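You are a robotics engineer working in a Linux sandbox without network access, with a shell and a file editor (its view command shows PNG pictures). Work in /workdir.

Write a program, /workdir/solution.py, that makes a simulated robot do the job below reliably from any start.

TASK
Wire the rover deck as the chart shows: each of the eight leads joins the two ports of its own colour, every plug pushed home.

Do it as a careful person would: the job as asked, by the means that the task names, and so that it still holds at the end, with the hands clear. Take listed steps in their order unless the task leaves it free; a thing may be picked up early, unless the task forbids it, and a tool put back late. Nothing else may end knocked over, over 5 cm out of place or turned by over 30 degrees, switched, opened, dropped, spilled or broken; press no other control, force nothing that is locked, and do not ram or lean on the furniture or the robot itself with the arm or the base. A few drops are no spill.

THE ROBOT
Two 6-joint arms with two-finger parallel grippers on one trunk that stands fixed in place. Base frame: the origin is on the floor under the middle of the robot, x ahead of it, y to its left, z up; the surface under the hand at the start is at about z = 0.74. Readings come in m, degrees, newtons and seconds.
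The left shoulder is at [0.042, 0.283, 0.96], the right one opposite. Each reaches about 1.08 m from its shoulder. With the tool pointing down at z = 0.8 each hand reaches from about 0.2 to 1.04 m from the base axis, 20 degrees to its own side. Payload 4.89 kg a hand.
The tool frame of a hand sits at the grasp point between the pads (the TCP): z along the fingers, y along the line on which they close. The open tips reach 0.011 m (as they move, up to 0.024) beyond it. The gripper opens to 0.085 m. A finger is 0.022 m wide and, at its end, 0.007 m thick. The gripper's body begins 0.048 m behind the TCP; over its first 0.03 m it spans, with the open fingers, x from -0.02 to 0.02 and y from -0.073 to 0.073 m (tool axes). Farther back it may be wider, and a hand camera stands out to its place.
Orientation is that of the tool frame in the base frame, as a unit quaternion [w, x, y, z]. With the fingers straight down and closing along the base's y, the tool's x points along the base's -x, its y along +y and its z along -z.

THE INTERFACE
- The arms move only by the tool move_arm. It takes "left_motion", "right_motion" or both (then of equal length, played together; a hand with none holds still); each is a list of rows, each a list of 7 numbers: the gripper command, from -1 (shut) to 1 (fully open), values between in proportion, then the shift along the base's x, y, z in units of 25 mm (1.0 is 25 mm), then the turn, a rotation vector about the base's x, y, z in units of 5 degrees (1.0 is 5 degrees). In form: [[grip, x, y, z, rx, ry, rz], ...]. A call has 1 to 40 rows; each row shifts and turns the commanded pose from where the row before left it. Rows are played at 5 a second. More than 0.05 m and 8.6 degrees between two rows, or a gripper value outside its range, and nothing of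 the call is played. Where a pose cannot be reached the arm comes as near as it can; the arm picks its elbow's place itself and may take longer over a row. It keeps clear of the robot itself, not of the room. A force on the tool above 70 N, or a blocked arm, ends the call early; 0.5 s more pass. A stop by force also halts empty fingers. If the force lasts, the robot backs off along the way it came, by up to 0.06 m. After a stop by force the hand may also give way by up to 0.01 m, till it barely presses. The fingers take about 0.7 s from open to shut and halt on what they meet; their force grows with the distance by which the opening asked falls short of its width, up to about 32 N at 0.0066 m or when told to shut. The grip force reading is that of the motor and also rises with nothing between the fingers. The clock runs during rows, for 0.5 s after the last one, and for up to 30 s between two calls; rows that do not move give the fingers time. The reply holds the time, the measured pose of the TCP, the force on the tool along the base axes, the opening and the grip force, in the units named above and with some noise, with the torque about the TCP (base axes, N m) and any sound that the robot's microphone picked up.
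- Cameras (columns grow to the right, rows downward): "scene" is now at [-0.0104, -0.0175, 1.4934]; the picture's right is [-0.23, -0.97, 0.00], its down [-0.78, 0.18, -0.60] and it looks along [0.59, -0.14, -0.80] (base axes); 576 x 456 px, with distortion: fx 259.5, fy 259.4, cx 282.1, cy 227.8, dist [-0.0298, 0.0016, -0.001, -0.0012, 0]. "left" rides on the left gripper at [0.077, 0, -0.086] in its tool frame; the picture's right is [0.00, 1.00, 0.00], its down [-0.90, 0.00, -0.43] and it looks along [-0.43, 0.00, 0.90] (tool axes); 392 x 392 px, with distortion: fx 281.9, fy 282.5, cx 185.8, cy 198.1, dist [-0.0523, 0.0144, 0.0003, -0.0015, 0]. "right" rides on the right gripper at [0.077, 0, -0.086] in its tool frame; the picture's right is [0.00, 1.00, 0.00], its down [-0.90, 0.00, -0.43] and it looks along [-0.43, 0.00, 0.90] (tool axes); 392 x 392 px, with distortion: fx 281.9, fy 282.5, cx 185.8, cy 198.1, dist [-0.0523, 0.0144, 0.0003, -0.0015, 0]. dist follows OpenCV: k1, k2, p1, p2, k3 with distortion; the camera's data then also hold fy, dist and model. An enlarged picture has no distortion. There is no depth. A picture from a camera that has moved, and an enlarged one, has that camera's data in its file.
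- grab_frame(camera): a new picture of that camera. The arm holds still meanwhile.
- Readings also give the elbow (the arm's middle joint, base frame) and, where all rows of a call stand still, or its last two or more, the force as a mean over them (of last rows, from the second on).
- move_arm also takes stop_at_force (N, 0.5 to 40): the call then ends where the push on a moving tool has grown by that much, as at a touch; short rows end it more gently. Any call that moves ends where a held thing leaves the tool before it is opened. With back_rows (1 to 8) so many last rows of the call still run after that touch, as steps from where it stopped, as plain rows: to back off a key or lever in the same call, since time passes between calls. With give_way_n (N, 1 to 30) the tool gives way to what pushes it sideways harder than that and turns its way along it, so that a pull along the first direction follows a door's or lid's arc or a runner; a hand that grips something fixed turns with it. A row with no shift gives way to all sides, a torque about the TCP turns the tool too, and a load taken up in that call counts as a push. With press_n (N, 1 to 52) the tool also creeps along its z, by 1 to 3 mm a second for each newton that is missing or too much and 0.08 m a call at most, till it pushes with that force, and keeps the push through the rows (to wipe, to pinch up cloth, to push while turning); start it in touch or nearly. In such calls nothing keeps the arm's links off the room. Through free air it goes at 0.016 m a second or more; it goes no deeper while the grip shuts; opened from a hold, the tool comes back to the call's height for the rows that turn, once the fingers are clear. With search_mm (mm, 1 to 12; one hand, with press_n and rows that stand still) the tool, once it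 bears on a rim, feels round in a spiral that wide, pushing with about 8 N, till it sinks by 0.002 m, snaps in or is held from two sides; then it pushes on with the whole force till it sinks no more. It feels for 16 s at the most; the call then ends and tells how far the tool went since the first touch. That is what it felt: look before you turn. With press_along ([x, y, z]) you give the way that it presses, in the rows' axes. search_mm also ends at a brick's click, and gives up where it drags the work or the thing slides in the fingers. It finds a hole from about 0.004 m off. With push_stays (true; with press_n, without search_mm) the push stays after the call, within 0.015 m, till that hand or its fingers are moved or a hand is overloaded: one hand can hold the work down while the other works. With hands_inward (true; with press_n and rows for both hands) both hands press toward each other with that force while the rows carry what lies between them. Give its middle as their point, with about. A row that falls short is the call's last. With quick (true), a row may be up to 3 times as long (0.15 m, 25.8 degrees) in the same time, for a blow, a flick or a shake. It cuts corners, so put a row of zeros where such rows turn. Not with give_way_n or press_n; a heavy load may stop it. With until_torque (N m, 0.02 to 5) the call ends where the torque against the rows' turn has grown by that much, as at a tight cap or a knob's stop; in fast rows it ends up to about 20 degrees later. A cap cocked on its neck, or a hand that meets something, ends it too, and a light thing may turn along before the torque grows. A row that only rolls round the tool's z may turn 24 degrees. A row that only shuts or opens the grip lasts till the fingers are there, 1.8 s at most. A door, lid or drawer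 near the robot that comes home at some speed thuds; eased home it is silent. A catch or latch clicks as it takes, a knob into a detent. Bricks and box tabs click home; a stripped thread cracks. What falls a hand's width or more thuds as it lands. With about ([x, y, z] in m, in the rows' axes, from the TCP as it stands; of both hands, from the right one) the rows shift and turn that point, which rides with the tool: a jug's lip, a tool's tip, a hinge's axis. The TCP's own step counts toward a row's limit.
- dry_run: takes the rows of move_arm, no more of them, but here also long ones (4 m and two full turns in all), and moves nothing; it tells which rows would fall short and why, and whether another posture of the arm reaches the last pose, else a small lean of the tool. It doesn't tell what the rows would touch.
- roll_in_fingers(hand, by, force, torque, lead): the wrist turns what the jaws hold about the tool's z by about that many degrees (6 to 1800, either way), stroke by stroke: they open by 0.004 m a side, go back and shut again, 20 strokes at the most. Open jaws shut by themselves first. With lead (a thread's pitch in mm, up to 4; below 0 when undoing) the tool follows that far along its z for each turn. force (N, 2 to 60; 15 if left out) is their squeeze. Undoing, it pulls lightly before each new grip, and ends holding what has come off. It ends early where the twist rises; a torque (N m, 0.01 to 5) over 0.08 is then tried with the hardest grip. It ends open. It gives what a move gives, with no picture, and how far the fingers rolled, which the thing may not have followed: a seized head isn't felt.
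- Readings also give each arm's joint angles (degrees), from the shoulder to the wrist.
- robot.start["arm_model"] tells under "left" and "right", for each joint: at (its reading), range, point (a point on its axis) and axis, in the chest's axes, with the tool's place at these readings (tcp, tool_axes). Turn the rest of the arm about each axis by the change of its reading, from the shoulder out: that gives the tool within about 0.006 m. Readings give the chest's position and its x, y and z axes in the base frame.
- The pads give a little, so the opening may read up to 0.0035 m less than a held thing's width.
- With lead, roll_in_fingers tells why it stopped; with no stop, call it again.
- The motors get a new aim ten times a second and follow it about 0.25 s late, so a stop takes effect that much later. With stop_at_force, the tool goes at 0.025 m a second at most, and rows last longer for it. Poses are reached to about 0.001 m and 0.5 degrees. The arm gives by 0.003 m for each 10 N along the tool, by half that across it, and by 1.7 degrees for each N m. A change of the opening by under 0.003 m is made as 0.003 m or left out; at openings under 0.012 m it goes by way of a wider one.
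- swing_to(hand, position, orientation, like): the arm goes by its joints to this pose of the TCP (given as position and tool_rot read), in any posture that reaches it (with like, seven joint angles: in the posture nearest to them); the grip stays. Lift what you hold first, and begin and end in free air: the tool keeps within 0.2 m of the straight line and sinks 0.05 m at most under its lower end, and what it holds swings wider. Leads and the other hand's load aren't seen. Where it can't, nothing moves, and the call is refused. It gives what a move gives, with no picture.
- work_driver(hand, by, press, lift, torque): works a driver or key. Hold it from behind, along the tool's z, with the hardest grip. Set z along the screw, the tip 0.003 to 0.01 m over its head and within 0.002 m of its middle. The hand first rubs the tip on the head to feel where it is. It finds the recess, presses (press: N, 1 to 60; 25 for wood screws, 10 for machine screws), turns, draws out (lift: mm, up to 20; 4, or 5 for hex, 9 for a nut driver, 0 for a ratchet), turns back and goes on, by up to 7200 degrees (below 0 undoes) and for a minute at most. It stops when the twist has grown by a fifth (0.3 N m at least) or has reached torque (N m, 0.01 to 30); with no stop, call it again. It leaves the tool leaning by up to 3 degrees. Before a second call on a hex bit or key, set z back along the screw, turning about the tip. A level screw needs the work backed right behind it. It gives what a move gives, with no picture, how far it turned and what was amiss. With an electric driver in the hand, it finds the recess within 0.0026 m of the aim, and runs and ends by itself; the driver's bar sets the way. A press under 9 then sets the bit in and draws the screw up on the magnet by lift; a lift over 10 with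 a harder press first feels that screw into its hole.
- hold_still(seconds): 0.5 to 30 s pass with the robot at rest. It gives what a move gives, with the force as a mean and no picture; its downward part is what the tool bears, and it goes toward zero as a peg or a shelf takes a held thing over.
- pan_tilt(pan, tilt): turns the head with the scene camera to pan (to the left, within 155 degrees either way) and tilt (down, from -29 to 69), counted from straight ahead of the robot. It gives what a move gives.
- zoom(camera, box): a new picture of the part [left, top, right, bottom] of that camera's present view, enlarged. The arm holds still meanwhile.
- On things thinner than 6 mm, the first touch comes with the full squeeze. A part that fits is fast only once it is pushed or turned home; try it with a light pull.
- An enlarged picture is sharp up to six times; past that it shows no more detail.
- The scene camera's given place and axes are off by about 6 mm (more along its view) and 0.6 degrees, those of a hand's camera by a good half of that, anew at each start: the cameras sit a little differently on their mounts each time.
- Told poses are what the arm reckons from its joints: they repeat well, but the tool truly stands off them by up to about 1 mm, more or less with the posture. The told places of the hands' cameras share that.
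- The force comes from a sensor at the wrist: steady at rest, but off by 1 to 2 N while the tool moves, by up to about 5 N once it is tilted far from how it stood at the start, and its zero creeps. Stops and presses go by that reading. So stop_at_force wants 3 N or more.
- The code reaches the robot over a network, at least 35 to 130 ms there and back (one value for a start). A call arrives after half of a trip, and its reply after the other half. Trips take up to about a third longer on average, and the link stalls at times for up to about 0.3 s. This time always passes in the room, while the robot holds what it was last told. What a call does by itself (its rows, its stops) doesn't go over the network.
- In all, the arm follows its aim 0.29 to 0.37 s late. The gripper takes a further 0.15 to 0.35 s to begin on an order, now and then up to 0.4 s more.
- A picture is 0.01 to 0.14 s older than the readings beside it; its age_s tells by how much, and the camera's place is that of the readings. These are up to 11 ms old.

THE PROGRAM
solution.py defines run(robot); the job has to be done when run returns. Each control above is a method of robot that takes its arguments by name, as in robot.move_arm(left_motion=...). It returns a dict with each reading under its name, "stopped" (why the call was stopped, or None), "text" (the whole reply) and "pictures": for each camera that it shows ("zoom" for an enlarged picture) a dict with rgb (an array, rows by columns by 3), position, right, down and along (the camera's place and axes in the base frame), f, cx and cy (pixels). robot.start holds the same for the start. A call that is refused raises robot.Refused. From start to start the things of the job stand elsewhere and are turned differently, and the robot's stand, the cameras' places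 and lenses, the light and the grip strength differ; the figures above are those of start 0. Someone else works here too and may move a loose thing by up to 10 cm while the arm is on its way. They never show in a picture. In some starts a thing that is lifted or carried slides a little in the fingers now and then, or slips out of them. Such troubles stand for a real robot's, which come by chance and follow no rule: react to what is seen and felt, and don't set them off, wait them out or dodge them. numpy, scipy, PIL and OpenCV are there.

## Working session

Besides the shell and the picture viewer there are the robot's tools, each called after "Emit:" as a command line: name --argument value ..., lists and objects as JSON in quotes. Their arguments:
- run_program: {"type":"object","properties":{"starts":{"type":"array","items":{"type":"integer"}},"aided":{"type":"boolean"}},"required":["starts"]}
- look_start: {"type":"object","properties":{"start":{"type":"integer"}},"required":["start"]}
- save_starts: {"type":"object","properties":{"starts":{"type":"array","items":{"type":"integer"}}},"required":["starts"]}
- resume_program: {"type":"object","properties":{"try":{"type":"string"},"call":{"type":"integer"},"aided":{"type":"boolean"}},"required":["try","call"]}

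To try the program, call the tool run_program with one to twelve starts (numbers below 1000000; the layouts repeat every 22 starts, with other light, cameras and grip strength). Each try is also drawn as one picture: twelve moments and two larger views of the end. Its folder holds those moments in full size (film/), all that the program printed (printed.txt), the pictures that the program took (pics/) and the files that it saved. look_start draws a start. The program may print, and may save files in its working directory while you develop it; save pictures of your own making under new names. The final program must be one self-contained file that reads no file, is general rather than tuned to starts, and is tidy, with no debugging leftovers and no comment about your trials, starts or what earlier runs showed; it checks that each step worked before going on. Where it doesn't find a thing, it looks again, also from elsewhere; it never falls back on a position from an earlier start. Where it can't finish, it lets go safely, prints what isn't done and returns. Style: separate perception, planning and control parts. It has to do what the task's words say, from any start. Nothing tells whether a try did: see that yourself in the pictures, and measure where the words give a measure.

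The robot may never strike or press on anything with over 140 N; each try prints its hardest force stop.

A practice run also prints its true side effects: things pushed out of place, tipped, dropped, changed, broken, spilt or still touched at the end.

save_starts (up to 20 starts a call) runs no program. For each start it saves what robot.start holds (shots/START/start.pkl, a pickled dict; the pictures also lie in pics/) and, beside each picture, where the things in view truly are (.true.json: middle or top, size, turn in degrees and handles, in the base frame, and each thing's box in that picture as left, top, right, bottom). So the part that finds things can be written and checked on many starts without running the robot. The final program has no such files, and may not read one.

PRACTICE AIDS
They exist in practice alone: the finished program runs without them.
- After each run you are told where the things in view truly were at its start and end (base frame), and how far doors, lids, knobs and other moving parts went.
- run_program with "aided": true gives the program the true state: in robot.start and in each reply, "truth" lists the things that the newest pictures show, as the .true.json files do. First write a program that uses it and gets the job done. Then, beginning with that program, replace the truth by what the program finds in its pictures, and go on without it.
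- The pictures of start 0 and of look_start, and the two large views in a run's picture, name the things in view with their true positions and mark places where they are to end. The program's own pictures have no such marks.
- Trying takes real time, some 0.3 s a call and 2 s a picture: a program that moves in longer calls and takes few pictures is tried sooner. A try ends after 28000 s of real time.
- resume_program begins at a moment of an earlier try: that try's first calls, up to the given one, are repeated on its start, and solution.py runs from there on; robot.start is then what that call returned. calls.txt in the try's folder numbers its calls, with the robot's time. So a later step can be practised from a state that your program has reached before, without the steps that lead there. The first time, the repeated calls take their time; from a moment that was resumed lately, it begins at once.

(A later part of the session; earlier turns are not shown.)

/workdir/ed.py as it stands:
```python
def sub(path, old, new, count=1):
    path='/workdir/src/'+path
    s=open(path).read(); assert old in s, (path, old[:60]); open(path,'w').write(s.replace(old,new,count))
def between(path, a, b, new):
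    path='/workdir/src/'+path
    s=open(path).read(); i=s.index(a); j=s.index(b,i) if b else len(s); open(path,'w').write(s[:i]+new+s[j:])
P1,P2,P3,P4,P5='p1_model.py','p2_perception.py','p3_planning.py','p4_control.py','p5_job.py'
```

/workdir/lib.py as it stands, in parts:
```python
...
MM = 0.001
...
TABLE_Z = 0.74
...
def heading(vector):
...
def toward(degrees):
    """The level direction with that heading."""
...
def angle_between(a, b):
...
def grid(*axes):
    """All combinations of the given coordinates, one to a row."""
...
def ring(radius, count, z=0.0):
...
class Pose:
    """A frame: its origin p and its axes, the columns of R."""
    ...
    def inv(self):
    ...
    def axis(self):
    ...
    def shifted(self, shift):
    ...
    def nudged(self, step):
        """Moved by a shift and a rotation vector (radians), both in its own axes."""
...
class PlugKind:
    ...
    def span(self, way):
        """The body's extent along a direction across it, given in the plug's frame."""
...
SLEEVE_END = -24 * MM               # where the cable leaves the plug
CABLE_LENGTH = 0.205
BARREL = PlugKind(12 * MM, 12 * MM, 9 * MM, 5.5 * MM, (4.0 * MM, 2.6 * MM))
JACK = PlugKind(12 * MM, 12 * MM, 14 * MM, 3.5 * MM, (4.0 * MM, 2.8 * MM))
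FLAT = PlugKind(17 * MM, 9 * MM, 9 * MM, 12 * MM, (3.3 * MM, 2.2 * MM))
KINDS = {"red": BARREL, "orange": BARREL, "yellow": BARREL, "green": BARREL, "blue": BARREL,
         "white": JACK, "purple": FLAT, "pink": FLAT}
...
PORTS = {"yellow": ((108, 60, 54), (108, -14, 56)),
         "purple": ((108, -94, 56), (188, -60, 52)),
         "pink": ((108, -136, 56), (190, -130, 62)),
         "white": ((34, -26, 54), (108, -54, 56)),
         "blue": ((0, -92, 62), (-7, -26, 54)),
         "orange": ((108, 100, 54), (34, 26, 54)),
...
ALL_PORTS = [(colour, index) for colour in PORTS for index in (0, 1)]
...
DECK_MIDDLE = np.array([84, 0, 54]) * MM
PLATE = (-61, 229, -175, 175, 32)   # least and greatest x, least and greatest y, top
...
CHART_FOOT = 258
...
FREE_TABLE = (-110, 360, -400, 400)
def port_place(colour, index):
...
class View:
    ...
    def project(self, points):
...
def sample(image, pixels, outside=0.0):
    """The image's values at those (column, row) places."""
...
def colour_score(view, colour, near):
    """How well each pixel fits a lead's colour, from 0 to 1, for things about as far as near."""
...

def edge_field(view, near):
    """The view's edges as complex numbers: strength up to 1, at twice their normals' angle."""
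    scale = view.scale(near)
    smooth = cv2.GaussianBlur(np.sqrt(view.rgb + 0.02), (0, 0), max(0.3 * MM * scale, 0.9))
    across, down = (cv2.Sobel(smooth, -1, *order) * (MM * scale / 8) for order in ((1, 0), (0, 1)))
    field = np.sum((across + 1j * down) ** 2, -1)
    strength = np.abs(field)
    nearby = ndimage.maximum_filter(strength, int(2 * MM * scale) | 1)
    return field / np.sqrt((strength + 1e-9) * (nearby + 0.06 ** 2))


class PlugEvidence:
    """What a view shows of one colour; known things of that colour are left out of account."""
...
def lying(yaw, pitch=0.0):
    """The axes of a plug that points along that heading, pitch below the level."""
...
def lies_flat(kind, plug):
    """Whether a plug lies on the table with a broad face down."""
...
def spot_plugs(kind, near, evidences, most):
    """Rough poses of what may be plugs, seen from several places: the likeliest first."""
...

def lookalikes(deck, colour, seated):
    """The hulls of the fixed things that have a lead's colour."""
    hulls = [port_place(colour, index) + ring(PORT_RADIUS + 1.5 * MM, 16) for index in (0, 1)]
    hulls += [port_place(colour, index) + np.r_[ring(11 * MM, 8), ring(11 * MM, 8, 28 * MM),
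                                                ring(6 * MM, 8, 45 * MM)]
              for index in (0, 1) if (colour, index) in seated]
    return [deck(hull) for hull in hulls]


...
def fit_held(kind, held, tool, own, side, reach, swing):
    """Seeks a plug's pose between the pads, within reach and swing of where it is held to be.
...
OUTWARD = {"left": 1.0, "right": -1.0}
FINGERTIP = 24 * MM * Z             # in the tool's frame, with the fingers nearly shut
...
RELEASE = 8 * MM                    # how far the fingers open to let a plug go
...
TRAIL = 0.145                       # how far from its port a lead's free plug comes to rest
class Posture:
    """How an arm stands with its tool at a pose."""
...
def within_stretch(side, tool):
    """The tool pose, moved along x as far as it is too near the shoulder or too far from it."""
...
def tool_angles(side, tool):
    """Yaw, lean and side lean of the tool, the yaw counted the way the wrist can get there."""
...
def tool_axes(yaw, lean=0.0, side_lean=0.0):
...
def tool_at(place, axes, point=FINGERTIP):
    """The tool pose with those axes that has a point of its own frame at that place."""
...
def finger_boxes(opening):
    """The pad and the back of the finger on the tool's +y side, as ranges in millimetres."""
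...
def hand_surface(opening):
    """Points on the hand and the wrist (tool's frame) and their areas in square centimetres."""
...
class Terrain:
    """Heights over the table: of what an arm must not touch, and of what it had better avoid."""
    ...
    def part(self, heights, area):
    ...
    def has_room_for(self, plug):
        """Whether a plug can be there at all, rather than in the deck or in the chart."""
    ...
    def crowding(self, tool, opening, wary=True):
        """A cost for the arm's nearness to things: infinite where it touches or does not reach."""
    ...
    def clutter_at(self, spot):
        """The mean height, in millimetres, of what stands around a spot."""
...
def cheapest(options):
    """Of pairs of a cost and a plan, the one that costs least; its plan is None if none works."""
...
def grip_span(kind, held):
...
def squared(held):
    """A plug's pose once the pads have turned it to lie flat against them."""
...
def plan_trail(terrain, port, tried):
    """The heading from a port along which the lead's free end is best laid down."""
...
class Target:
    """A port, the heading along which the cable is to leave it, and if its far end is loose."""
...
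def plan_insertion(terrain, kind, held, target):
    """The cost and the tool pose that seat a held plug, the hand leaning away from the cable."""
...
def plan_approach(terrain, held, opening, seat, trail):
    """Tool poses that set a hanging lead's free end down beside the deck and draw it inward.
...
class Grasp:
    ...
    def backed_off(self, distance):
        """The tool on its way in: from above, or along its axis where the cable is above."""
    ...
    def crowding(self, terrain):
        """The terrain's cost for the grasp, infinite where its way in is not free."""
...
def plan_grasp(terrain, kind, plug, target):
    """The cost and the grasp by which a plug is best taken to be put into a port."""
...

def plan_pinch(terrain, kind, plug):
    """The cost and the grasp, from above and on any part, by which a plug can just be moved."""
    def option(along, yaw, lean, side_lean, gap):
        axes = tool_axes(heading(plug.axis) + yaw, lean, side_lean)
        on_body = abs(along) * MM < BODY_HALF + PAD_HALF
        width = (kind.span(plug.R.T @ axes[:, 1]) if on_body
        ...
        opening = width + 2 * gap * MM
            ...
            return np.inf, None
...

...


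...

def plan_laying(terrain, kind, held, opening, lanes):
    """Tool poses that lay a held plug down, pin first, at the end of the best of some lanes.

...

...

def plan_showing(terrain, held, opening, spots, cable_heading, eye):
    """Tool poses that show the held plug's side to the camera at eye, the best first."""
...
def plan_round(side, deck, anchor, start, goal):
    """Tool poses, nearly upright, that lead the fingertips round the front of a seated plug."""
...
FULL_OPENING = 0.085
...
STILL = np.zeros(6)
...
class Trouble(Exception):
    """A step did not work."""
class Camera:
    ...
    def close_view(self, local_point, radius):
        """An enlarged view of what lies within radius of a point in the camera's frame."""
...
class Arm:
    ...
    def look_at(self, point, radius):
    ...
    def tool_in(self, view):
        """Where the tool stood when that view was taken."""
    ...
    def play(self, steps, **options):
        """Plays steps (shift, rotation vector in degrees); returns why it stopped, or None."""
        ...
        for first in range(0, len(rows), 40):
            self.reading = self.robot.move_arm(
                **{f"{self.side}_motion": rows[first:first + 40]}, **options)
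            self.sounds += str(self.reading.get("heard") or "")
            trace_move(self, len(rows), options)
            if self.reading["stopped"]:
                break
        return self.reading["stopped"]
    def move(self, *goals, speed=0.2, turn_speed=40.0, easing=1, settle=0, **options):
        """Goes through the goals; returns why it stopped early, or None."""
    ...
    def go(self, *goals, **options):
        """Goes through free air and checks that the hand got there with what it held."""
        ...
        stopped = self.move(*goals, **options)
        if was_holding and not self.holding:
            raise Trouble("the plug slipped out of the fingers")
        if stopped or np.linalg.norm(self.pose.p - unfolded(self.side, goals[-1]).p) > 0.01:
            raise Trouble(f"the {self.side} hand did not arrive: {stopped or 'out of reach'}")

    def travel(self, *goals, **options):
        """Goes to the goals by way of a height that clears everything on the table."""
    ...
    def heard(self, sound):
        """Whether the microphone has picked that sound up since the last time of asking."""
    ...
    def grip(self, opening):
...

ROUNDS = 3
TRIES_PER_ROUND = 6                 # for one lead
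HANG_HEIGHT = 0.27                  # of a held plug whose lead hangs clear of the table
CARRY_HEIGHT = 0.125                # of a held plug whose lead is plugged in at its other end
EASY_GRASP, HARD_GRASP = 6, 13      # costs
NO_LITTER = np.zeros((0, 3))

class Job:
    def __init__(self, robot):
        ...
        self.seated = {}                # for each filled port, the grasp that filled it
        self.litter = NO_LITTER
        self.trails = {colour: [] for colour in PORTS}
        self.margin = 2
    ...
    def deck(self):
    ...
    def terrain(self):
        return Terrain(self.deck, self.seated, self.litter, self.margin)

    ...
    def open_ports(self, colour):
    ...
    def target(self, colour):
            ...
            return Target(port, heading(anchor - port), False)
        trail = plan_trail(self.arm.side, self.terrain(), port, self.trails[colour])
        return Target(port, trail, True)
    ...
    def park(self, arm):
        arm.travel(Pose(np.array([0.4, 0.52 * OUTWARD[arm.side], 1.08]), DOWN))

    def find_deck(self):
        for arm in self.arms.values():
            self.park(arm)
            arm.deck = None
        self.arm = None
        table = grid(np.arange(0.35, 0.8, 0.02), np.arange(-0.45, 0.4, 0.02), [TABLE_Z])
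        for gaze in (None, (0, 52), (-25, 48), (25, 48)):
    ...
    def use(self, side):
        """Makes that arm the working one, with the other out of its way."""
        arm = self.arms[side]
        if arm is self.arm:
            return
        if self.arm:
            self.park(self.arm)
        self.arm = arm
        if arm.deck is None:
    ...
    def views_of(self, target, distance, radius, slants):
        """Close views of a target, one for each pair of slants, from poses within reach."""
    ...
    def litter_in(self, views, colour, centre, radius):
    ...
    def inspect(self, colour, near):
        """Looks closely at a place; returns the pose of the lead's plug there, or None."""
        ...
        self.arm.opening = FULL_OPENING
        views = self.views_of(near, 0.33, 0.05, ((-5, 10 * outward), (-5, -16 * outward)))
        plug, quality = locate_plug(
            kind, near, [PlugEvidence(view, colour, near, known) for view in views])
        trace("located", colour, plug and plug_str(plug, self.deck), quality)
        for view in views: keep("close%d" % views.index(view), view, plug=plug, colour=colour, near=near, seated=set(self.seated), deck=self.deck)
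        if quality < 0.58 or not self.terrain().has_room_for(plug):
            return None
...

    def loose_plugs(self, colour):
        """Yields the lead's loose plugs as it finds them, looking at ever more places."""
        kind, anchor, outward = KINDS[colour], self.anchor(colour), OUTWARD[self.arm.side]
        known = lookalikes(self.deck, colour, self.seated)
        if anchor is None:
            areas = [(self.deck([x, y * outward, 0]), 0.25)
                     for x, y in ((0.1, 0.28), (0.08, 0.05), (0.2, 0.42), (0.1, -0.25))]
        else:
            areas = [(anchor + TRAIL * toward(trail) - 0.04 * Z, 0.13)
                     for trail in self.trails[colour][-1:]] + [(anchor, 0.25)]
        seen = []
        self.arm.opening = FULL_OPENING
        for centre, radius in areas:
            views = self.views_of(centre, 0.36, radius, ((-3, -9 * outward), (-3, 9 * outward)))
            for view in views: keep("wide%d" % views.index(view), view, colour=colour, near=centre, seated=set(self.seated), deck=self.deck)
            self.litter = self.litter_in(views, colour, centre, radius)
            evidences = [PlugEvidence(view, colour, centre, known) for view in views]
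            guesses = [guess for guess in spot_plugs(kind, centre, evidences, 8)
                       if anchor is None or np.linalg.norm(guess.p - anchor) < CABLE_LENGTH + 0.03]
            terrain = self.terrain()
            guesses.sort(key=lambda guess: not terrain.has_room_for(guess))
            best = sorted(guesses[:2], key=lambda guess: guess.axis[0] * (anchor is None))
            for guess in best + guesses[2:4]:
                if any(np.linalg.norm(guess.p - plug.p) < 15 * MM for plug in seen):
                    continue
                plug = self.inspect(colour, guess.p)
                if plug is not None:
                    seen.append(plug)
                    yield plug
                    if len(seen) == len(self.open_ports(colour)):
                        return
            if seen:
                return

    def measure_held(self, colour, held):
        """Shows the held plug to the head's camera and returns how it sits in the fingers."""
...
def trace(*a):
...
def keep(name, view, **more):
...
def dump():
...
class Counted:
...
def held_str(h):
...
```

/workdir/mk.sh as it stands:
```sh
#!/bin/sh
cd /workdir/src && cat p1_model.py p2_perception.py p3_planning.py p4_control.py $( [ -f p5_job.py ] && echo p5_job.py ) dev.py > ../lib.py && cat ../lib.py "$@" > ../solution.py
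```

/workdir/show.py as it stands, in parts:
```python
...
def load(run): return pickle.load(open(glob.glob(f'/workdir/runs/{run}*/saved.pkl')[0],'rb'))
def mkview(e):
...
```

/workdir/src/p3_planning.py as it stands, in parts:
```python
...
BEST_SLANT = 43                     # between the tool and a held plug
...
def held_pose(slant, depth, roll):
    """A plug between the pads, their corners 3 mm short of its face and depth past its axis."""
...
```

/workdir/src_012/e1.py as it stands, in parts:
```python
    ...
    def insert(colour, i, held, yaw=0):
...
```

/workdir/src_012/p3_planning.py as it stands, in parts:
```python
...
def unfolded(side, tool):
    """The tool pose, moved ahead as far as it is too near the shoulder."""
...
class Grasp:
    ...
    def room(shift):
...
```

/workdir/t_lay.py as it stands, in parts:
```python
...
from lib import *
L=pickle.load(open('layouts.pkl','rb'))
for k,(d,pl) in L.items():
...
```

View /workdir/tmp/m.png

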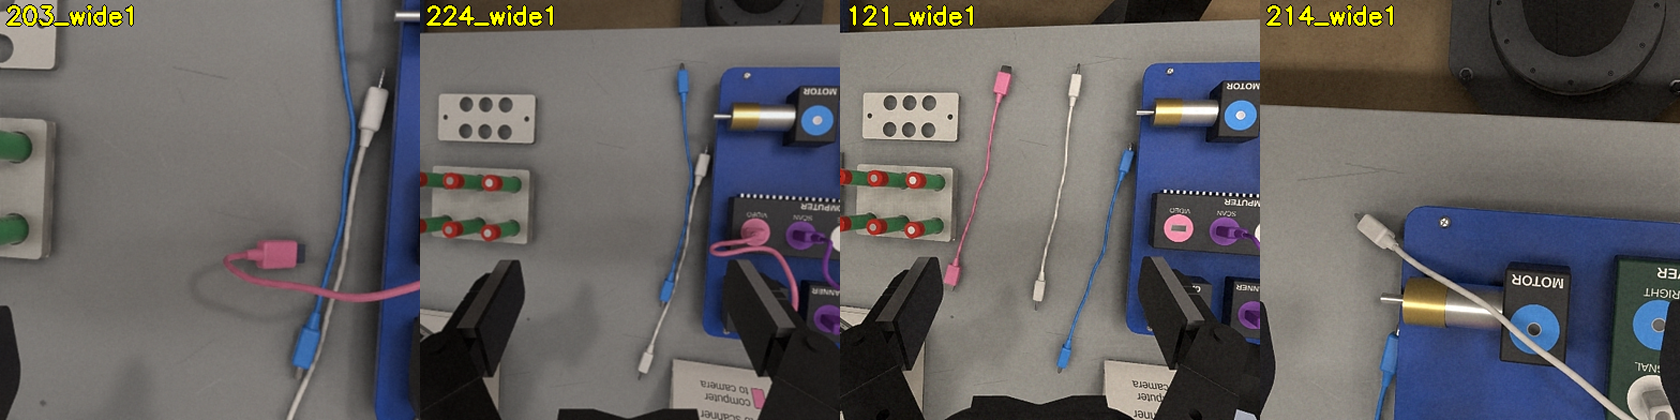

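```bash
cd /workdir && cat > e.py <<'E'
from ed import *
sub(P1,"CABLE_LENGTH = 0.205\n","CABLE_LENGTH = 0.205\nCABLE_RADIUS = 2 * MM\n")
sub(P2,"def lookalikes",'''def follow_cable(plug, evidences):
    """Poses along a plug's cable, each pointing its way, as far as it shows on the table."""
    place = np.r_[plug(SLEEVE_END * Z)[:2], TABLE_Z + 3 * MM]
    direction, poses = heading(-plug.axis), []
    while len(poses) < 9:
        directions = direction + np.arange(-40, 41, 4)
        ways = np.array([toward(each) for each in directions])
        lines = place + np.linspace(2, 12, 6)[:, None, None] * MM * ways
        cover = np.mean([sample(e.score, e.view.project(lines)) for e in evidences], (0, 1))
        best = np.argmax(ndimage.uniform_filter1d(cover, 5))
        if cover[best] < 0.5:
            break
        place, direction = lines[-1, best], directions[best]
        poses.append(Pose(place, lying(direction + 180)))
    return poses


def lookalikes''')
between(P3,"def plan_pinch","def plan_laying",'''def plan_pinch(terrain, kind, plug, cable):
    """The cost and the grasp, from above and on any part, by which a plug can just be moved."""
    def option(part, width, yaw, lean, side_lean, gap):
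        axes = tool_axes(heading(part.axis) + yaw, lean, side_lean)
        width = width or kind.span(plug.R.T @ axes[:, 1])
        opening = width + 2 * gap * MM
        tool = tool_at(part.p + 6 * MM * axes[:, 2], axes)
        rise = max(TABLE_Z + 1 * MM - tool(hand_surface(round(opening, 3))[0])[:, 2].min(), 0)
        if rise > 4 * MM + width / 3:
            return np.inf, None
        tool = tool.shifted(rise / tool.axis[2] * tool.axis)
        grasp = Grasp(tool, tool.inv @ plug, opening)
        return (grasp.crowding(terrain) + np.linalg.norm(part.p - plug.p) / (8 * MM)
                + abs(lean) / 20 + abs(side_lean) / 8 + (rise / (3 * MM)) ** 2 + 8 / gap ** 2
                + (Posture(terrain.side, tool).roll / 120) ** 2), grasp

    places = [(0, None), (-9, None)]
    if abs(plug.axis[2]) < 0.4:
        places += [(9, None), (18, None), (-18, None), (25, kind.pin_width),
                   (-25, 2 * kind.sleeve_radii[0])]
    parts = [(plug.shifted(along * MM * plug.axis), width) for along, width in places]
    parts += [(pose, 2 * CABLE_RADIUS) for pose in cable]
    return cheapest(option(*part, *choice) for part in parts for choice in product(
        (0, 180), (0, -20, 20), (0, -10, 10, -20, 20), (5, 3, 1.8)))


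def plan_drag(terrain, pinch):
    """The level shift that takes a pinched plug over the table to where it has the most room."""
    plug = pinch.tool @ pinch.held

    def cost(shift):
        x, y, _ = terrain.deck.inv(plug.p + shift) / MM
        way = [pinch.tool.shifted(share * shift + 4 * MM * Z) for share in np.arange(1, 7) / 6]
        if (not FREE_TABLE[0] + 15 < x < CHART_FOOT - 30 or abs(y) > FREE_TABLE[3] - 50
                or any(np.isinf(terrain.crowding(pose, pinch.opening)) for pose in way)):
            return np.inf
        return (sum(terrain.clutter_at(plug(back * Z) + shift) for back in (0, -0.04, -0.08))
                + 20 * np.linalg.norm(shift) - 8 * (shift @ plug.axis) - abs(y) / 100)

    shifts = [length * toward(direction)
              for length in (0.05, 0.07, 0.1) for direction in range(0, 360, 15)]
    return cheapest((cost(shift), shift) for shift in shifts)[1]


''')
sub(P4,'''            self.reading = self.robot.move_arm(
                **{f"{self.side}_motion": rows[first:first + 40]}, **options)
''','''            try:
                self.reading = self.robot.move_arm(
                    **{f"{self.side}_motion": rows[first:first + 40]}, **options)
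            except self.robot.Refused as refusal:
                raise Trouble(f"a move was refused: {refusal}") from refusal
''')
sub(P4,'''        if stopped or np.linalg.norm(self.pose.p - unfolded(self.side, goals[-1]).p) > 0.01:
''','''        if stopped or np.linalg.norm(self.pose.p - within_stretch(self.side, goals[-1]).p) > 0.01:
''')
sub(P4,'''        if was_holding and not self.holding:
            raise Trouble("the plug slipped out of the fingers")''','''        if was_holding and not self.holding:
            raise Trouble("the lead slipped out of the fingers")''')

sub(P5,"return Terrain(self.deck,","return Terrain(self.arm.side, self.deck,")
sub(P5,"plan_trail(self.arm.side, self.terrain(),","plan_trail(self.terrain(),")
sub(P5,"np.array([0.4, 0.52 * OUTWARD[arm.side], 1.08])","np.array([0.28, 0.74 * OUTWARD[arm.side], 1.12])")
sub(P5,"        self.litter = NO_LITTER\n","        self.held = None                # the pose of the plug in the working hand\n        self.litter = NO_LITTER\n")
sub(P5,'''            self.park(arm)
            arm.deck = None
        self.arm = None
''','''            self.park(arm)
''')
sub(P5,'''        if arm is self.arm:
            return
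        if self.arm:
            self.park(self.arm)
''','''        if arm is self.arm and arm.deck:
            return
        if self.arm:
            self.park(self.arm)
''')
sub(P5,"        views = self.views_of(near, 0.33, 0.05, ((-5, 10 * outward), (-5, -16 * outward)))\n",
'''        views = self.views_of(near, 0.33, 0.05,
                              ((0, 10 * outward), (-24, -4 * outward), (0, -16 * outward)))
''')
sub(P5,"if quality < 0.58 or","if quality < 0.6 or")
between(P5,"    def loose_plugs","    def measure_held",'''    def loose_plugs(self, colour):
        """Yields the lead's loose plugs, each with its cable, looking at ever more places."""
        kind, anchor, outward = KINDS[colour], self.anchor(colour), OUTWARD[self.arm.side]
        known = lookalikes(self.deck, colour, self.seated)
        if anchor is None:
            areas = [(self.deck([x, y * outward, 0]), 0.25)
                     for x, y in ((0.1, 0.28), (0.08, 0.05), (0.2, 0.42), (0.1, -0.25))]
        else:
            areas = [(anchor + TRAIL * toward(trail) - 0.04 * Z, 0.13)
                     for trail in self.trails[colour][-1:]] + [(anchor, 0.25)]
        seen = []
        self.arm.opening = FULL_OPENING
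        for centre, radius in areas:
            views = self.views_of(centre, 0.36, radius, ((-3, -9 * outward), (-3, 9 * outward)))
            for view in views: keep("wide%d" % views.index(view), view, colour=colour, near=centre, seated=set(self.seated), deck=self.deck)
            self.litter = self.litter_in(views, colour, centre, radius)
            evidences = [PlugEvidence(view, colour, centre, known) for view in views]
            guesses = [guess for guess in spot_plugs(kind, centre, evidences, 12)
                       if anchor is None or np.linalg.norm(guess.p - anchor) < CABLE_LENGTH + 0.03]
            terrain = self.terrain()
            guesses.sort(key=lambda guess: not terrain.has_room_for(guess))
            best = sorted(guesses[:2], key=lambda guess: guess.axis[0] * (anchor is None))
            for guess in best + guesses[2:4]:
                if any(np.linalg.norm(guess.p - plug.p) < 15 * MM for plug in seen):
                    continue
                plug = self.inspect(colour, guess.p)
                if plug is not None:
                    seen.append(plug)
                    yield plug, follow_cable(plug, evidences) if anchor is None else []
                    if len(seen) == len(self.open_ports(colour)):
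                        return
            if seen:
                return

''')
between(P5,"    def measure_held",None,'''    def measure_held(self, colour):
        """Shows the held plug to the head's camera and learns how it sits in the fingers."""
        arm, kind, anchor, held = self.arm, KINDS[colour], self.anchor(colour), self.held
        if anchor is None:
            outward = OUTWARD[arm.side]
            spots = [self.deck([x, 0.2 * outward, HANG_HEIGHT]) for x in (0.05, 0.12)]
            cable_heading = 90 * outward
        else:
            away = heading(arm.pose(held.p) - anchor)
            spots = [np.r_[(anchor + 0.1 * toward(away + more))[:2], TABLE_Z + CARRY_HEIGHT + 0.01]
                     for more in (0, -25, 25)]
            cable_heading = away + 180
        eye = self.scene.whole.told.nudged(self.scene.mount_error)
        poses = plan_showing(self.terrain(), held, arm.width, spots, cable_heading, eye.p)
        for pose in poses[:7:3]:
            arm.go(pose, speed=0.12, settle=2)
            own = arm.look_at(arm.pose(held.p), 0.036)
            tool = arm.tool_in(own)
            side = self.scene.close_view(eye.inv(tool(held.p)), 0.04)
            near_side = np.array([1, np.sign(tool.inv(eye.p)[1]), 1])
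            finger = [tool(grid(*[(low - 2, high + 2) for low, high in box]) * near_side * MM)
                      for box in finger_boxes(arm.width)]
            found, support = fit_held(kind, held, tool, PlugEvidence(own, colour, tool(held.p)),
                                      PlugEvidence(side, colour, tool(held.p), finger), 12 * MM, 36)
            trace("measured", held_str(held), "->", held_str(found), np.array(support))
            keep("mown", own, plug=tool @ found, colour=colour, tool=tool, held=held, width=arm.width)
            keep("mside", side, plug=tool @ found, colour=colour, tool=tool, held=held, width=arm.width)
            if sum(support) > 0.13:
                self.held = found
                return
        raise Trouble("the held plug does not show")

    def look_over(self):
        """Looks at the whole deck and takes note of ports that have lost their plugs."""
        self.arm.opening = FULL_OPENING
        self.park(self.arm)
        view = self.scene.close_view(self.scene.whole.told.inv(self.deck(DECK_MIDDLE)), 0.19)
        keep("end", view, deck=self.deck, seated={k: ((g.tool @ g.held).p, (g.tool @ g.held).R) for k, g in self.seated.items()})
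        cover = socket_cover(view, np.array([self.port(*port) for port in ALL_PORTS]))
        trace("cover", " ".join("%d%s" % (100 * c, "+" * (p in self.seated)) for p, c in zip(ALL_PORTS, cover)))
        for port, covered in zip(ALL_PORTS, cover):
            if covered < 0.5 and port in self.seated:
                trace("EMPTY", port)
                del self.seated[port]

    # ---- handling a plug ----

    def take(self, grasp, widths):
        """Shuts the fingers on a lead and checks that what they hold is that wide."""
        arm = self.arm
        arm.opening = grasp.opening
        arm.travel(grasp.backed_off(0.06), grasp.backed_off(0.03))
        arm.move(grasp.tool, speed=0.025, stop_at_force=6, settle=1)
        if np.linalg.norm(arm.pose.p - grasp.tool.p) > 4 * MM:
            self.margin += 1
            arm.move(grasp.backed_off(0.06), speed=0.1)
            raise Trouble("the fingers met something above the plug")
        arm.grip(0)
        if not widths[0] < arm.width < widths[1]:
            arm.grip(grasp.opening)
            arm.move(grasp.backed_off(0.06), speed=0.1)
            raise Trouble("the fingers did not shut on what they were to take")
        self.held = squared(grasp.held)

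    def raised(self, colour, tool):
        """The tool pose moved up or down to the height at which the held plug is carried."""
        height = HANG_HEIGHT if self.anchor(colour) is None else CARRY_HEIGHT
        return tool.shifted((TABLE_Z + height - tool(self.held.p)[2]) * Z)

    def lift(self, colour, grasp):
        """Lifts the gripped plug clear of the table and the deck."""
        arm, anchor = self.arm, self.anchor(colour)
        plug = grasp.tool @ grasp.held
        if anchor is None:
            x = self.deck.inv(plug.p - 0.12 * plug.axis)[0]
            spot = self.deck([np.clip(x, 0.06, 0.13), 0.25 * OUTWARD[arm.side], 0])
        else:
            spot = anchor + 0.1 * toward(heading(plug.p - anchor))
        on_table = plug.p[2] < TABLE_Z + PLATE[-1] * MM
        first = grasp.tool.shifted(0.06 * grasp.up) if on_table else self.raised(colour, grasp.tool)
        arm.go(first, self.raised(colour, grasp.tool.shifted(spot - plug.p)), speed=0.12)

    def bring_over(self, colour, seat, target):
        """Carries the held plug to just above its port."""
        arm, held = self.arm, self.held
        if target.trailing:
            poses = plan_approach(self.terrain(), held, arm.width, seat, target.cable_heading)
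            if poses is None:
                raise Trouble("there is no way to the port")
            trace("approach", [(self.deck.inv(pose(held.p)) / MM).round().tolist() for pose in poses])
            arm.go(self.raised(colour, poses[0]), poses[0], speed=0.1, easing=4)
            arm.go(*poses[1:], speed=0.05)
        else:
            arm.go(*plan_round(arm.side, self.deck, self.anchor(colour), arm.pose,
                               self.raised(colour, seat)), speed=0.12)
        hover = seat.shifted((KINDS[colour].pin_length + 5 * MM) * Z)
        arm.go(hover.shifted(0.01 * Z), hover, speed=0.05, turn_speed=25, settle=1)

    def push_home(self, colour, seat):
        """Pushes the held plug into its port; returns whether it snapped in."""
        arm, kind = self.arm, KINDS[colour]
        arm.heard("snap")
        for force in PUSHES:
            pin = (arm.pose @ self.held)(kind.tip) - arm.pose.p
            arm.play([STILL] * 2, press_n=force, press_along=[0, 0, -1], search_mm=5,
                     about=pin.tolist())
            gap = (arm.pose(self.held.p) - seat(self.held.p))[2]
            trace("gap", force, (arm.pose(self.held.p) - seat(self.held.p)) / MM, round(angle_between(arm.pose.axis, seat.axis)), arm.sounds)
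            if arm.heard("snap"):
                return True
            if gap > kind.pin_length - 2 * MM:
                break
            arm.move(arm.pose.shifted(2 * MM * Z), speed=0.02)
        keep("stuck", arm.look_at(seat(self.held.p), 0.036), plug=arm.pose @ self.held, colour=colour)
        arm.move(arm.pose.shifted(0.02 * Z), speed=0.025)
        arm.go(self.raised(colour, arm.pose), speed=0.1)
        return False

    def let_go(self):
        arm = self.arm
        arm.grip(arm.width + RELEASE)
        back = arm.pose.shifted(-0.05 * arm.pose.axis)
        arm.move(back, back.shifted(0.05 * Z - 0.02 * back.axis), speed=0.1)

    def put_down(self, colour):
        """Lays the held plug on a free part of the table."""
        arm, anchor, terrain = self.arm, self.anchor(colour), self.terrain()
        trace("put_down")
        if anchor is None:
            lanes = [self.deck([[0.2, y, 0.24], [-0.03, y, 0]])
                     for y in np.arange(0.24, 0.35, 0.02) * OUTWARD[arm.side]]
        else:
            direction = plan_trail(terrain, anchor, ())
            self.trails[colour].append(direction)
            foot = np.r_[anchor[:2], TABLE_Z]
            lanes = [(foot + 0.1 * way + CARRY_HEIGHT * Z, foot + reach * way)
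                     for way in map(toward, direction + np.array([0, -20, 20]))
                     for reach in (TRAIL, TRAIL + 0.025)]
        poses = plan_laying(terrain, KINDS[colour], self.held, arm.width + RELEASE, lanes)
        if poses is None:
            raise Trouble("there is no room to lay the plug down")
        if anchor is None:
            way = [self.raised(colour, poses[0]), poses[0]]
        else:
            way = plan_round(arm.side, self.deck, anchor, self.raised(colour, arm.pose), poses[0])
        arm.go(self.raised(colour, arm.pose), *way, poses[1], speed=0.1)
        arm.move(poses[2], speed=0.025, stop_at_force=5)
        self.let_go()

    # ---- a lead ----

    def make_room(self, colour, pinch):
        """Moves a plug to a freer place: over the table if it can, else through the air."""
        plug = pinch.tool @ pinch.held
        draggable = self.anchor(colour) is None and plug.p[2] < TABLE_Z + 15 * MM
        shift = plan_drag(self.terrain(), pinch) if draggable else None
        trace("pinch", held_str(pinch.held), round(pinch.opening / MM), tool_angles(self.arm.side, pinch.tool).round().tolist(), shift if shift is None else shift / MM)
        self.take(pinch, (1 * MM, pinch.opening))
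        if shift is None:
            self.lift(colour, pinch)
            self.put_down(colour)
        else:
            self.arm.move(pinch.tool.shifted(4 * MM * Z), pinch.tool.shifted(shift + 4 * MM * Z),
                          speed=0.025, stop_at_force=8)
            self.let_go()

    def choose_grasp(self, colour):
        """The best grasp of a loose plug of the lead, or None; makes room for it if need be."""
        kind = KINDS[colour]
        for bearable in (HARD_GRASP, 1.5 * HARD_GRASP, 2 * HARD_GRASP, np.inf):
            ends, grasps = [], []
            for end in self.loose_plugs(colour):
                ends.append(end)
                grasps.append(plan_grasp(self.terrain(), kind, end[0], self.target(colour)))
                trace("grasp", grasps[-1][0], grasps[-1][1] and (held_str(grasps[-1][1].held), round(grasps[-1][1].opening / MM), tool_angles(self.arm.side, grasps[-1][1].tool).round().tolist()), "cable", len(end[1]))
                if grasps[-1][0] < EASY_GRASP:
                    break
            cost, grasp = cheapest(grasps)
            if cost <= bearable:
                return grasp
            pinch_cost, pinch = cheapest(plan_pinch(self.terrain(), kind, *end) for end in ends)
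            if cost <= bearable + pinch_cost:
                return grasp
            self.make_room(colour, pinch)

    def pick_up(self, colour):
        """Takes a loose plug of the lead or, if that cannot be done, its seated plug."""
        kind, port = KINDS[colour], None
        grasp = self.choose_grasp(colour)
        if grasp is None and self.anchor(colour) is not None:
            port = (colour, 1 - self.open_ports(colour)[0])
            self.look_over()
            grasp = self.seated.get(port)
            trace("UNPLUG", port)
        if grasp is None:
            raise Trouble("no plug of the lead can be taken")
        self.take(grasp, (kind.thickness - 2 * MM, grip_span(kind, grasp.held) + 3.5 * MM))
        self.seated.pop(port, None)
        self.lift(colour, grasp)
        return grasp

    def plug_in(self, colour):
        """Takes a plug of the lead and seats it in the next of the lead's ports."""
        arm, kind = self.arm, KINDS[colour]
        trace("==== PLUG", colour, self.open_ports(colour), arm.reading["t"])
        grasp = self.pick_up(colour)
        target, terrain = self.target(colour), self.terrain()
        for attempt in range(3):
            if attempt or not lies_flat(kind, grasp.tool @ grasp.held):
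                self.measure_held(colour)
            cost, seat = plan_insertion(terrain, kind, self.held, target)
            trace("insertion", cost, "cable", round(target.cable_heading), "lean", seat and round(heading(-seat.axis)))
            if seat is None:
                raise Trouble("the plug sits badly in the fingers")
            self.bring_over(colour, seat, target)
            if self.push_home(colour, seat):
                self.seated[colour, self.open_ports(colour)[0]] = Grasp(
                    seat, self.held, arm.width + RELEASE)
                if target.trailing:
                    self.trails[colour].append(target.cable_heading)
                self.let_go()
                return
        raise Trouble("the plug does not go in")

    def recover(self, colour):
        """Gets the hand free and empty after a step has gone wrong."""
        arm = self.arm
        if arm.pose(FINGERTIP)[2] < TABLE_Z + CARRY_HEIGHT - 0.02:
            arm.move(arm.pose.shifted(0.02 * Z), speed=0.025, stop_at_force=20)
        if arm.holding:
            try:
                self.put_down(colour)
            except Trouble as trouble:
                trace("TROUBLE in put_down", trouble)
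                sink = arm.pose(FINGERTIP)[2] - TABLE_Z
                if arm.holding:
                    arm.move(arm.pose.shifted(-sink * Z), speed=0.025, stop_at_force=4)
                self.let_go()

    def wire(self, colour):
        """Plugs in what is still loose of a lead."""
        self.margin = 2
        for _ in range(TRIES_PER_ROUND):
            if not self.open_ports(colour):
                return
            try:
                self.use("left" if PORTS[colour][0][1] > 0 else "right")
                self.plug_in(colour)
            except Trouble as trouble:
                trace("TROUBLE", colour, trouble)
                self.recover(colour)
            if self.arm.heard("pop") or not self.open_ports(colour):
                self.look_over()

    def work(self):
        self.find_deck()
        for _ in range(ROUNDS):
            for colour in PORTS:
                self.wire(colour)
        self.look_over()


def run(robot):
    job = Job(Counted(robot))
    try:
        job.work()
    except Trouble as trouble:
        print("Stopped:", trouble)
    finally:
        print("open:", [port for port in ALL_PORTS if port not in job.seated])
        dump()
''')
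sub(P5,"ROUNDS = 3\nTRIES_PER_ROUND = 6 ","ROUNDS = 1\nTRIES_PER_ROUND = 4 ")
sub(P5,"EASY_GRASP, HARD_GRASP = 6, 13      # costs\n","EASY_GRASP, HARD_GRASP = 6, 12      # costs\nPUSHES = (26, 32)                   # newtons\n")
sub(P2,"def edge_field",'''def socket_cover(view, ports):
    """How far the socket of each port is hidden by something of a lead's colour, from 0 to 1."""
    pixels = view.project(ports[:, None] + ring(1 * MM, 6))
    coloured = np.max([sample(colour_score(view, colour, ports[0]), pixels) for colour in PORTS], 0)
    return coloured.mean(1)


def edge_field''')
E
python3 e.py && ./mk.sh && python3 -m pyflakes lib.py 2>/dev/null | head; cat > t_pinch.py <<'E'
import os,sys,pickle,time
os.chdir('/workdir/tmp'); sys.path.insert(0,'/workdir')
from lib import *
import multiprocessing as mp
L=pickle.load(open('layouts.pkl','rb'))
def job(k):
    d,pl=L[k]; deck=Pose(np.r_[d[:2],.74],np.eye(3)); out=[]
    for c,side in (('blue','right'),('green','left')):
        order=list(PORTS); seated={(o,i) for o in order[:order.index(c)] for i in (0,1)}
        T=Terrain(side,deck,seated,NO_LITTER,2); port=deck(port_place(c,0)); tg=Target(port,plan_trail(T,port,()),True)
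        ps=[p for cc,p,y in pl if cc==c]; plugs=[Pose(np.r_[a[:2],.746],lying(heading(a-b))) for a,b in (ps,ps[::-1])]
        cs=[plan_grasp(T,BARREL,p,tg)[0] for p in plugs]
        if min(cs)<=12: continue
        t0=time.time(); pc,pin=cheapest(plan_pinch(T,BARREL,p,[Pose(np.r_[p(-b*MM*Z)[:2],.743],p.R) for b in range(36,140,12)]) for p in plugs)
        s='%d %s %s pinch %.1f'%(k,c,np.round(cs),pc)
        if pin:
            sh=plan_drag(T,pin); p=pin.tool@pin.held
            s+=' %s %s o%d %s sh %s -> %s %.0fs'%((deck.inv(p.p)[:2]/MM).round(),held_str(pin.held),pin.opening/MM,tool_angles(side,pin.tool).round(),sh if sh is None else (sh[:2]/MM).round(),sh is None or round(plan_grasp(T,BARREL,p.shifted(sh),tg)[0],1),time.time()-t0)
        out.append(s)
    return out
import re
with mp.Pool(2) as P: print(re.sub(' +',' ','\n'.join(sum(P.map(job,L),[]))))
E
OMP_NUM_THREADS=1 python3 t_pinch.py
```

```text
0 blue [inf inf] pinch 3.3 [ 214. -202.] c(18.0,19.0) a-90 r180 o18 [-2. 0. 0.] sh [ -0. -50.] -> 13.4 1s
2 blue [14. inf] pinch 0.4 [ 200. -219.] c(0.0,19.0) a-90 r180 o22 [-1. 0. 0.] sh [ 13. -48.] -> inf 1s
3 blue [inf inf] pinch 0.4 [ -40. -205.] c(0.0,19.0) a90 r-0 o22 [-1. 0. 0.] sh [-35. -35.] -> 6.9 1s
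4 blue [inf inf] pinch 8.2 [ 273. -247.] c(-48.0,19.0) a-90 r180 o14 [-14. 0. 0.] sh [-49. -49.] -> 4.5 1s
4 green [inf inf] pinch 3.2 [-86. 183.] c(9.0,19.0) a90 r-0 o22 [3. 0. 0.] sh [ -0. -50.] -> inf 1s
5 green [16. 12.] pinch 0.4 [167. 229.] c(0.0,19.0) a-90 r180 o22 [7. 0. 0.] sh [25. 43.] -> 15.3 1s
6 green [inf inf] pinch 2.7 [-63. 188.] c(-18.0,19.0) a90 r-0 o22 [2. 0. 0.] sh [-25. 43.] -> 7.9 1s
7 green [inf inf] pinch 1.6 [-76. 189.] c(-9.0,19.0) a90 r-0 o22 [3. 0. 0.] sh [-13. 48.] -> 4.9 1s
8 blue [inf inf] pinch 5.5 [ -49. -192.] c(-25.0,19.0) a90 r-0 o11 [-1. 0. 0.] sh [-25. -43.] -> 8.7 1s
8 green [17. inf] pinch 0.4 [-47. 222.] c(0.0,19.0) a90 r-0 o22 [-2. 0. 0.] sh [13. 48.] -> 1.8 1s
9 green [18. inf] pinch 1.6 [-93. 177.] c(9.0,19.0) a90 r-0 o22 [4. 0. 0.] sh [ 0. 50.] -> 7.6 1s
10 blue [inf inf] pinch 1.6 [ -77. -182.] c(-9.0,19.0) a90 r-0 o22 [-3. 0. 0.] sh [-13. -48.] -> 4.8 1s
11 blue [inf 14.] pinch 2.7 [ -68. -189.] c(-18.0,19.0) a90 r-0 o22 [-6. 0. 0.] sh [-25. -43.] -> 4.8 1s
12 green [inf inf] pinch 10.0 [-12. 194.] c(-25.0,23.2) a90 r-20 o11 [ -0. 0. -20.] sh [-35. 35.] -> 11.0 1s
13 blue [inf inf] pinch 6.2 [ 262. -260.] c(-25.0,21.7) a-90 r170 o18 [-18. 0. 10.] sh [-35. -61.] -> 4.3 1s
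14 green [inf inf] pinch 2.7 [-61. 191.] c(-18.0,19.0) a90 r-0 o22 [-0. 0. 0.] sh [-25. 43.] -> 7.7 1s
16 blue [inf inf] pinch 6.5 [ 48. -195.] c(25.0,21.4) a90 r10 o14 [-13. 0. 10.] sh [-35. -35.] -> 1.5 1s
17 blue [14. inf] pinch 3.8 [ -85. -197.] c(-0.0,22.7) a70 r-0 o22 [-0. 20. -0.] sh [ -0. -50.] -> 1.5 1s
17 green [18. 16.] pinch 0.5 [-55. 205.] c(0.0,19.0) a90 r-0 o22 [2. 0. 0.] sh [-35. 35.] -> 3.4 1s
19 green [inf 15.] pinch 1.0 [203. 221.] c(0.0,19.0) a-90 r180 o18 [6. 0. 0.] sh [13. 48.] -> 5.7 1s
```

```bash
cd /workdir && cat > e.py <<'E'
from ed import *
between(P3,"def plan_drag","def plan_laying",'''def plan_drag(terrain, kind, pinch):
    """The cost and the level shift that take a pinched plug to where it can be grasped."""
    plug = pinch.tool @ pinch.held
    held = held_pose(BEST_SLANT, 2 * MM, 0)
    tool = Pose(plug.p, lying(heading(plug.axis))) @ held.inv

    def cost(shift):
        x, y, _ = terrain.deck.inv(plug.p + shift) / MM
        way = [pinch.tool.shifted(share * shift + 4 * MM * Z) for share in np.arange(1, 7) / 6]
        if (not FREE_TABLE[0] + 15 < x < CHART_FOOT - 30 or abs(y) > FREE_TABLE[3] - 50
                or any(np.isinf(terrain.crowding(pose, pinch.opening)) for pose in way)):
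            return np.inf
        return (min(terrain.crowding(tool.shifted(shift), kind.width + 0.03), 20) / 2
                + sum(terrain.clutter_at(plug(back * Z) + shift) for back in (0, -0.04, -0.08))
                + 20 * np.linalg.norm(shift) - 8 * (shift @ plug.axis) - abs(y) / 100)

    shifts = [length * toward(direction)
              for length in (0.05, 0.07, 0.1) for direction in range(0, 360, 15)]
    return cheapest((cost(shift), shift) for shift in shifts)


def plan_clearing(terrain, kind, plug, cable, anchored):
    """The cost, and the pinch and the drag (None: it is lifted) that get a plug into the open."""
    cost, pinch = plan_pinch(terrain, kind, plug, [] if anchored else cable)
    if pinch is None or anchored or plug.p[2] > TABLE_Z + 15 * MM:
        return cost + 6 * (not anchored), (pinch, None)
    drag_cost, shift = plan_drag(terrain, kind, pinch)
    return cost + min(drag_cost, 12), (pinch, shift)


''')
sub(P5,"follow_cable(plug, evidences) if anchor is None else []","follow_cable(plug, evidences)")
sub(P5,'''    def make_room(self, colour, pinch):
        """Moves a plug to a freer place: over the table if it can, else through the air."""
        plug = pinch.tool @ pinch.held
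        draggable = self.anchor(colour) is None and plug.p[2] < TABLE_Z + 15 * MM
        shift = plan_drag(self.terrain(), pinch) if draggable else None
''','''    def make_room(self, colour, pinch, shift):
        """Moves a plug to a freer place: by a shift over the table, or else through the air."""
''')
sub(P5,'''            pinch_cost, pinch = cheapest(plan_pinch(self.terrain(), kind, *end) for end in ends)
            if cost <= bearable + pinch_cost:
                return grasp
            self.make_room(colour, pinch)
''','''            clearing_cost, clearing = cheapest(
                plan_clearing(self.terrain(), kind, *end, anchored) for end in ends)
            if cost <= bearable + clearing_cost:
                return grasp
            self.make_room(colour, *clearing)
''')
sub(P5,'''        kind = KINDS[colour]
        for bearable''','''        kind, anchored = KINDS[colour], self.anchor(colour) is not None
        for bearable''')
s=open('t_pinch.py').read()
s=s.replace("pc,pin=cheapest(plan_pinch(","pc,pin=cheapest(plan_clearing(").replace("range(36,140,12)])","range(36,140,12)],False)").replace("sh=plan_drag(T,pin);","pin,sh=pin;")
open('t_pinch.py','w').write(s)
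E
python3 e.py && ./mk.sh && OMP_NUM_THREADS=1 python3 t_pinch.py | sed 's/pinch//; s/ o[0-9]* .* sh/ sh/'; python3 - <<'E'
from show import *
for run in ('012_start1','012_start4','012_start30','012_start2','011_start2','011_start30'):
    d=load(run)
    for n,e in d.items():
        if n.endswith('end') and 'deck' in e:
            deck=Pose(*e['deck']); c=socket_cover(mkview(e),np.array([deck(port_place(*p)) for p in ALL_PORTS]))
            print(run," ".join("%d%s" % (100 * c, "+" * (p in e['seated'])) for p, c in zip(ALL_PORTS, c)))
E
```

```text
0 blue [inf inf]  5.4 [ 214. -202.] c(18.0,19.0) a-90 r180 sh [-18. -68.] -> 1.4 1s
2 blue [14. inf]  -1.3 [ -46. -214.] c(0.0,19.0) a90 r-0 sh [-13. -48.] -> 1.4 2s
3 blue [inf inf]  -1.1 [ -40. -205.] c(0.0,19.0) a90 r-0 sh [ -0. -50.] -> 1.4 2s
4 blue [inf inf]  10.3 [ 32. -189.] c(25.0,23.4) a90 r20 sh [-25. -43.] -> 1.6 1s
4 green [inf inf]  14.2 [161. 194.] c(25.0,23.2) a-90 r-160 sh [ 0. 100.] -> 6.2 1s
5 green [16. 12.]  -0.7 [-79. 197.] c(0.0,19.0) a90 r-0 sh [ 0. 70.] -> 1.7 2s
6 green [inf inf]  1.6 [-63. 188.] c(-18.0,19.0) a90 r-0 sh [ 0. 70.] -> 1.8 2s
7 green [inf inf]  0.3 [-76. 189.] c(-9.0,19.0) a90 r-0 sh [-18. 68.] -> 1.7 2s
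8 blue [inf inf]  4.3 [ -49. -192.] c(-25.0,19.0) a90 r-0 sh [ -0. -70.] -> 1.6 1s
8 green [17. inf]  -1.2 [-47. 222.] c(0.0,19.0) a90 r-0 sh [13. 48.] -> 1.8 1s
9 green [18. inf]  0.9 [-93. 177.] c(9.0,19.0) a90 r-0 sh [ 0. 100.] -> 1.7 2s
10 blue [inf inf]  0.8 [ -77. -182.] c(-9.0,19.0) a90 r-0 sh [ -0. -100.] -> 1.5 2s
11 blue [inf 14.]  1.6 [ -68. -189.] c(-18.0,19.0) a90 r-0 sh [ -0. -70.] -> 1.6 2s
12 green [inf inf]  8.4 [-12. 194.] c(-25.0,23.2) a90 r-20 sh [-13. 48.] -> 1.7 1s
13 blue [inf inf]  4.8 [ 262. -260.] c(-25.0,21.7) a-90 r170 sh [-48. -13.] -> 1.5 2s
14 green [inf inf]  1.5 [-61. 191.] c(-18.0,19.0) a90 r-0 sh [ 0. 70.] -> 1.7 1s
16 blue [inf inf]  5.0 [ 48. -195.] c(25.0,21.4) a90 r10 sh [-35. -35.] -> 1.5 1s
17 blue [14. inf]  2.6 [ -85. -197.] c(-0.0,22.7) a70 r-0 sh [ -0. -70.] -> 1.5 1s
17 green [18. 16.]  -1.0 [-55. 205.] c(0.0,19.0) a90 r-0 sh [-35. 61.] -> 1.8 2s
19 green [inf 15.]  2.4 [203. 221.] c(0.0,19.0) a-90 r180 sh [13. 48.] -> 5.7 1s
012_start1 43+ 33 37 78 33+ 0 100+ 26 51 19 34+ 56 64+ 0 67+ 55
012_start4 100+ 100+ 100+ 100+ 100+ 100+ 68+ 99+ 100+ 100+ 12 2 0 6 100+ 100+
```

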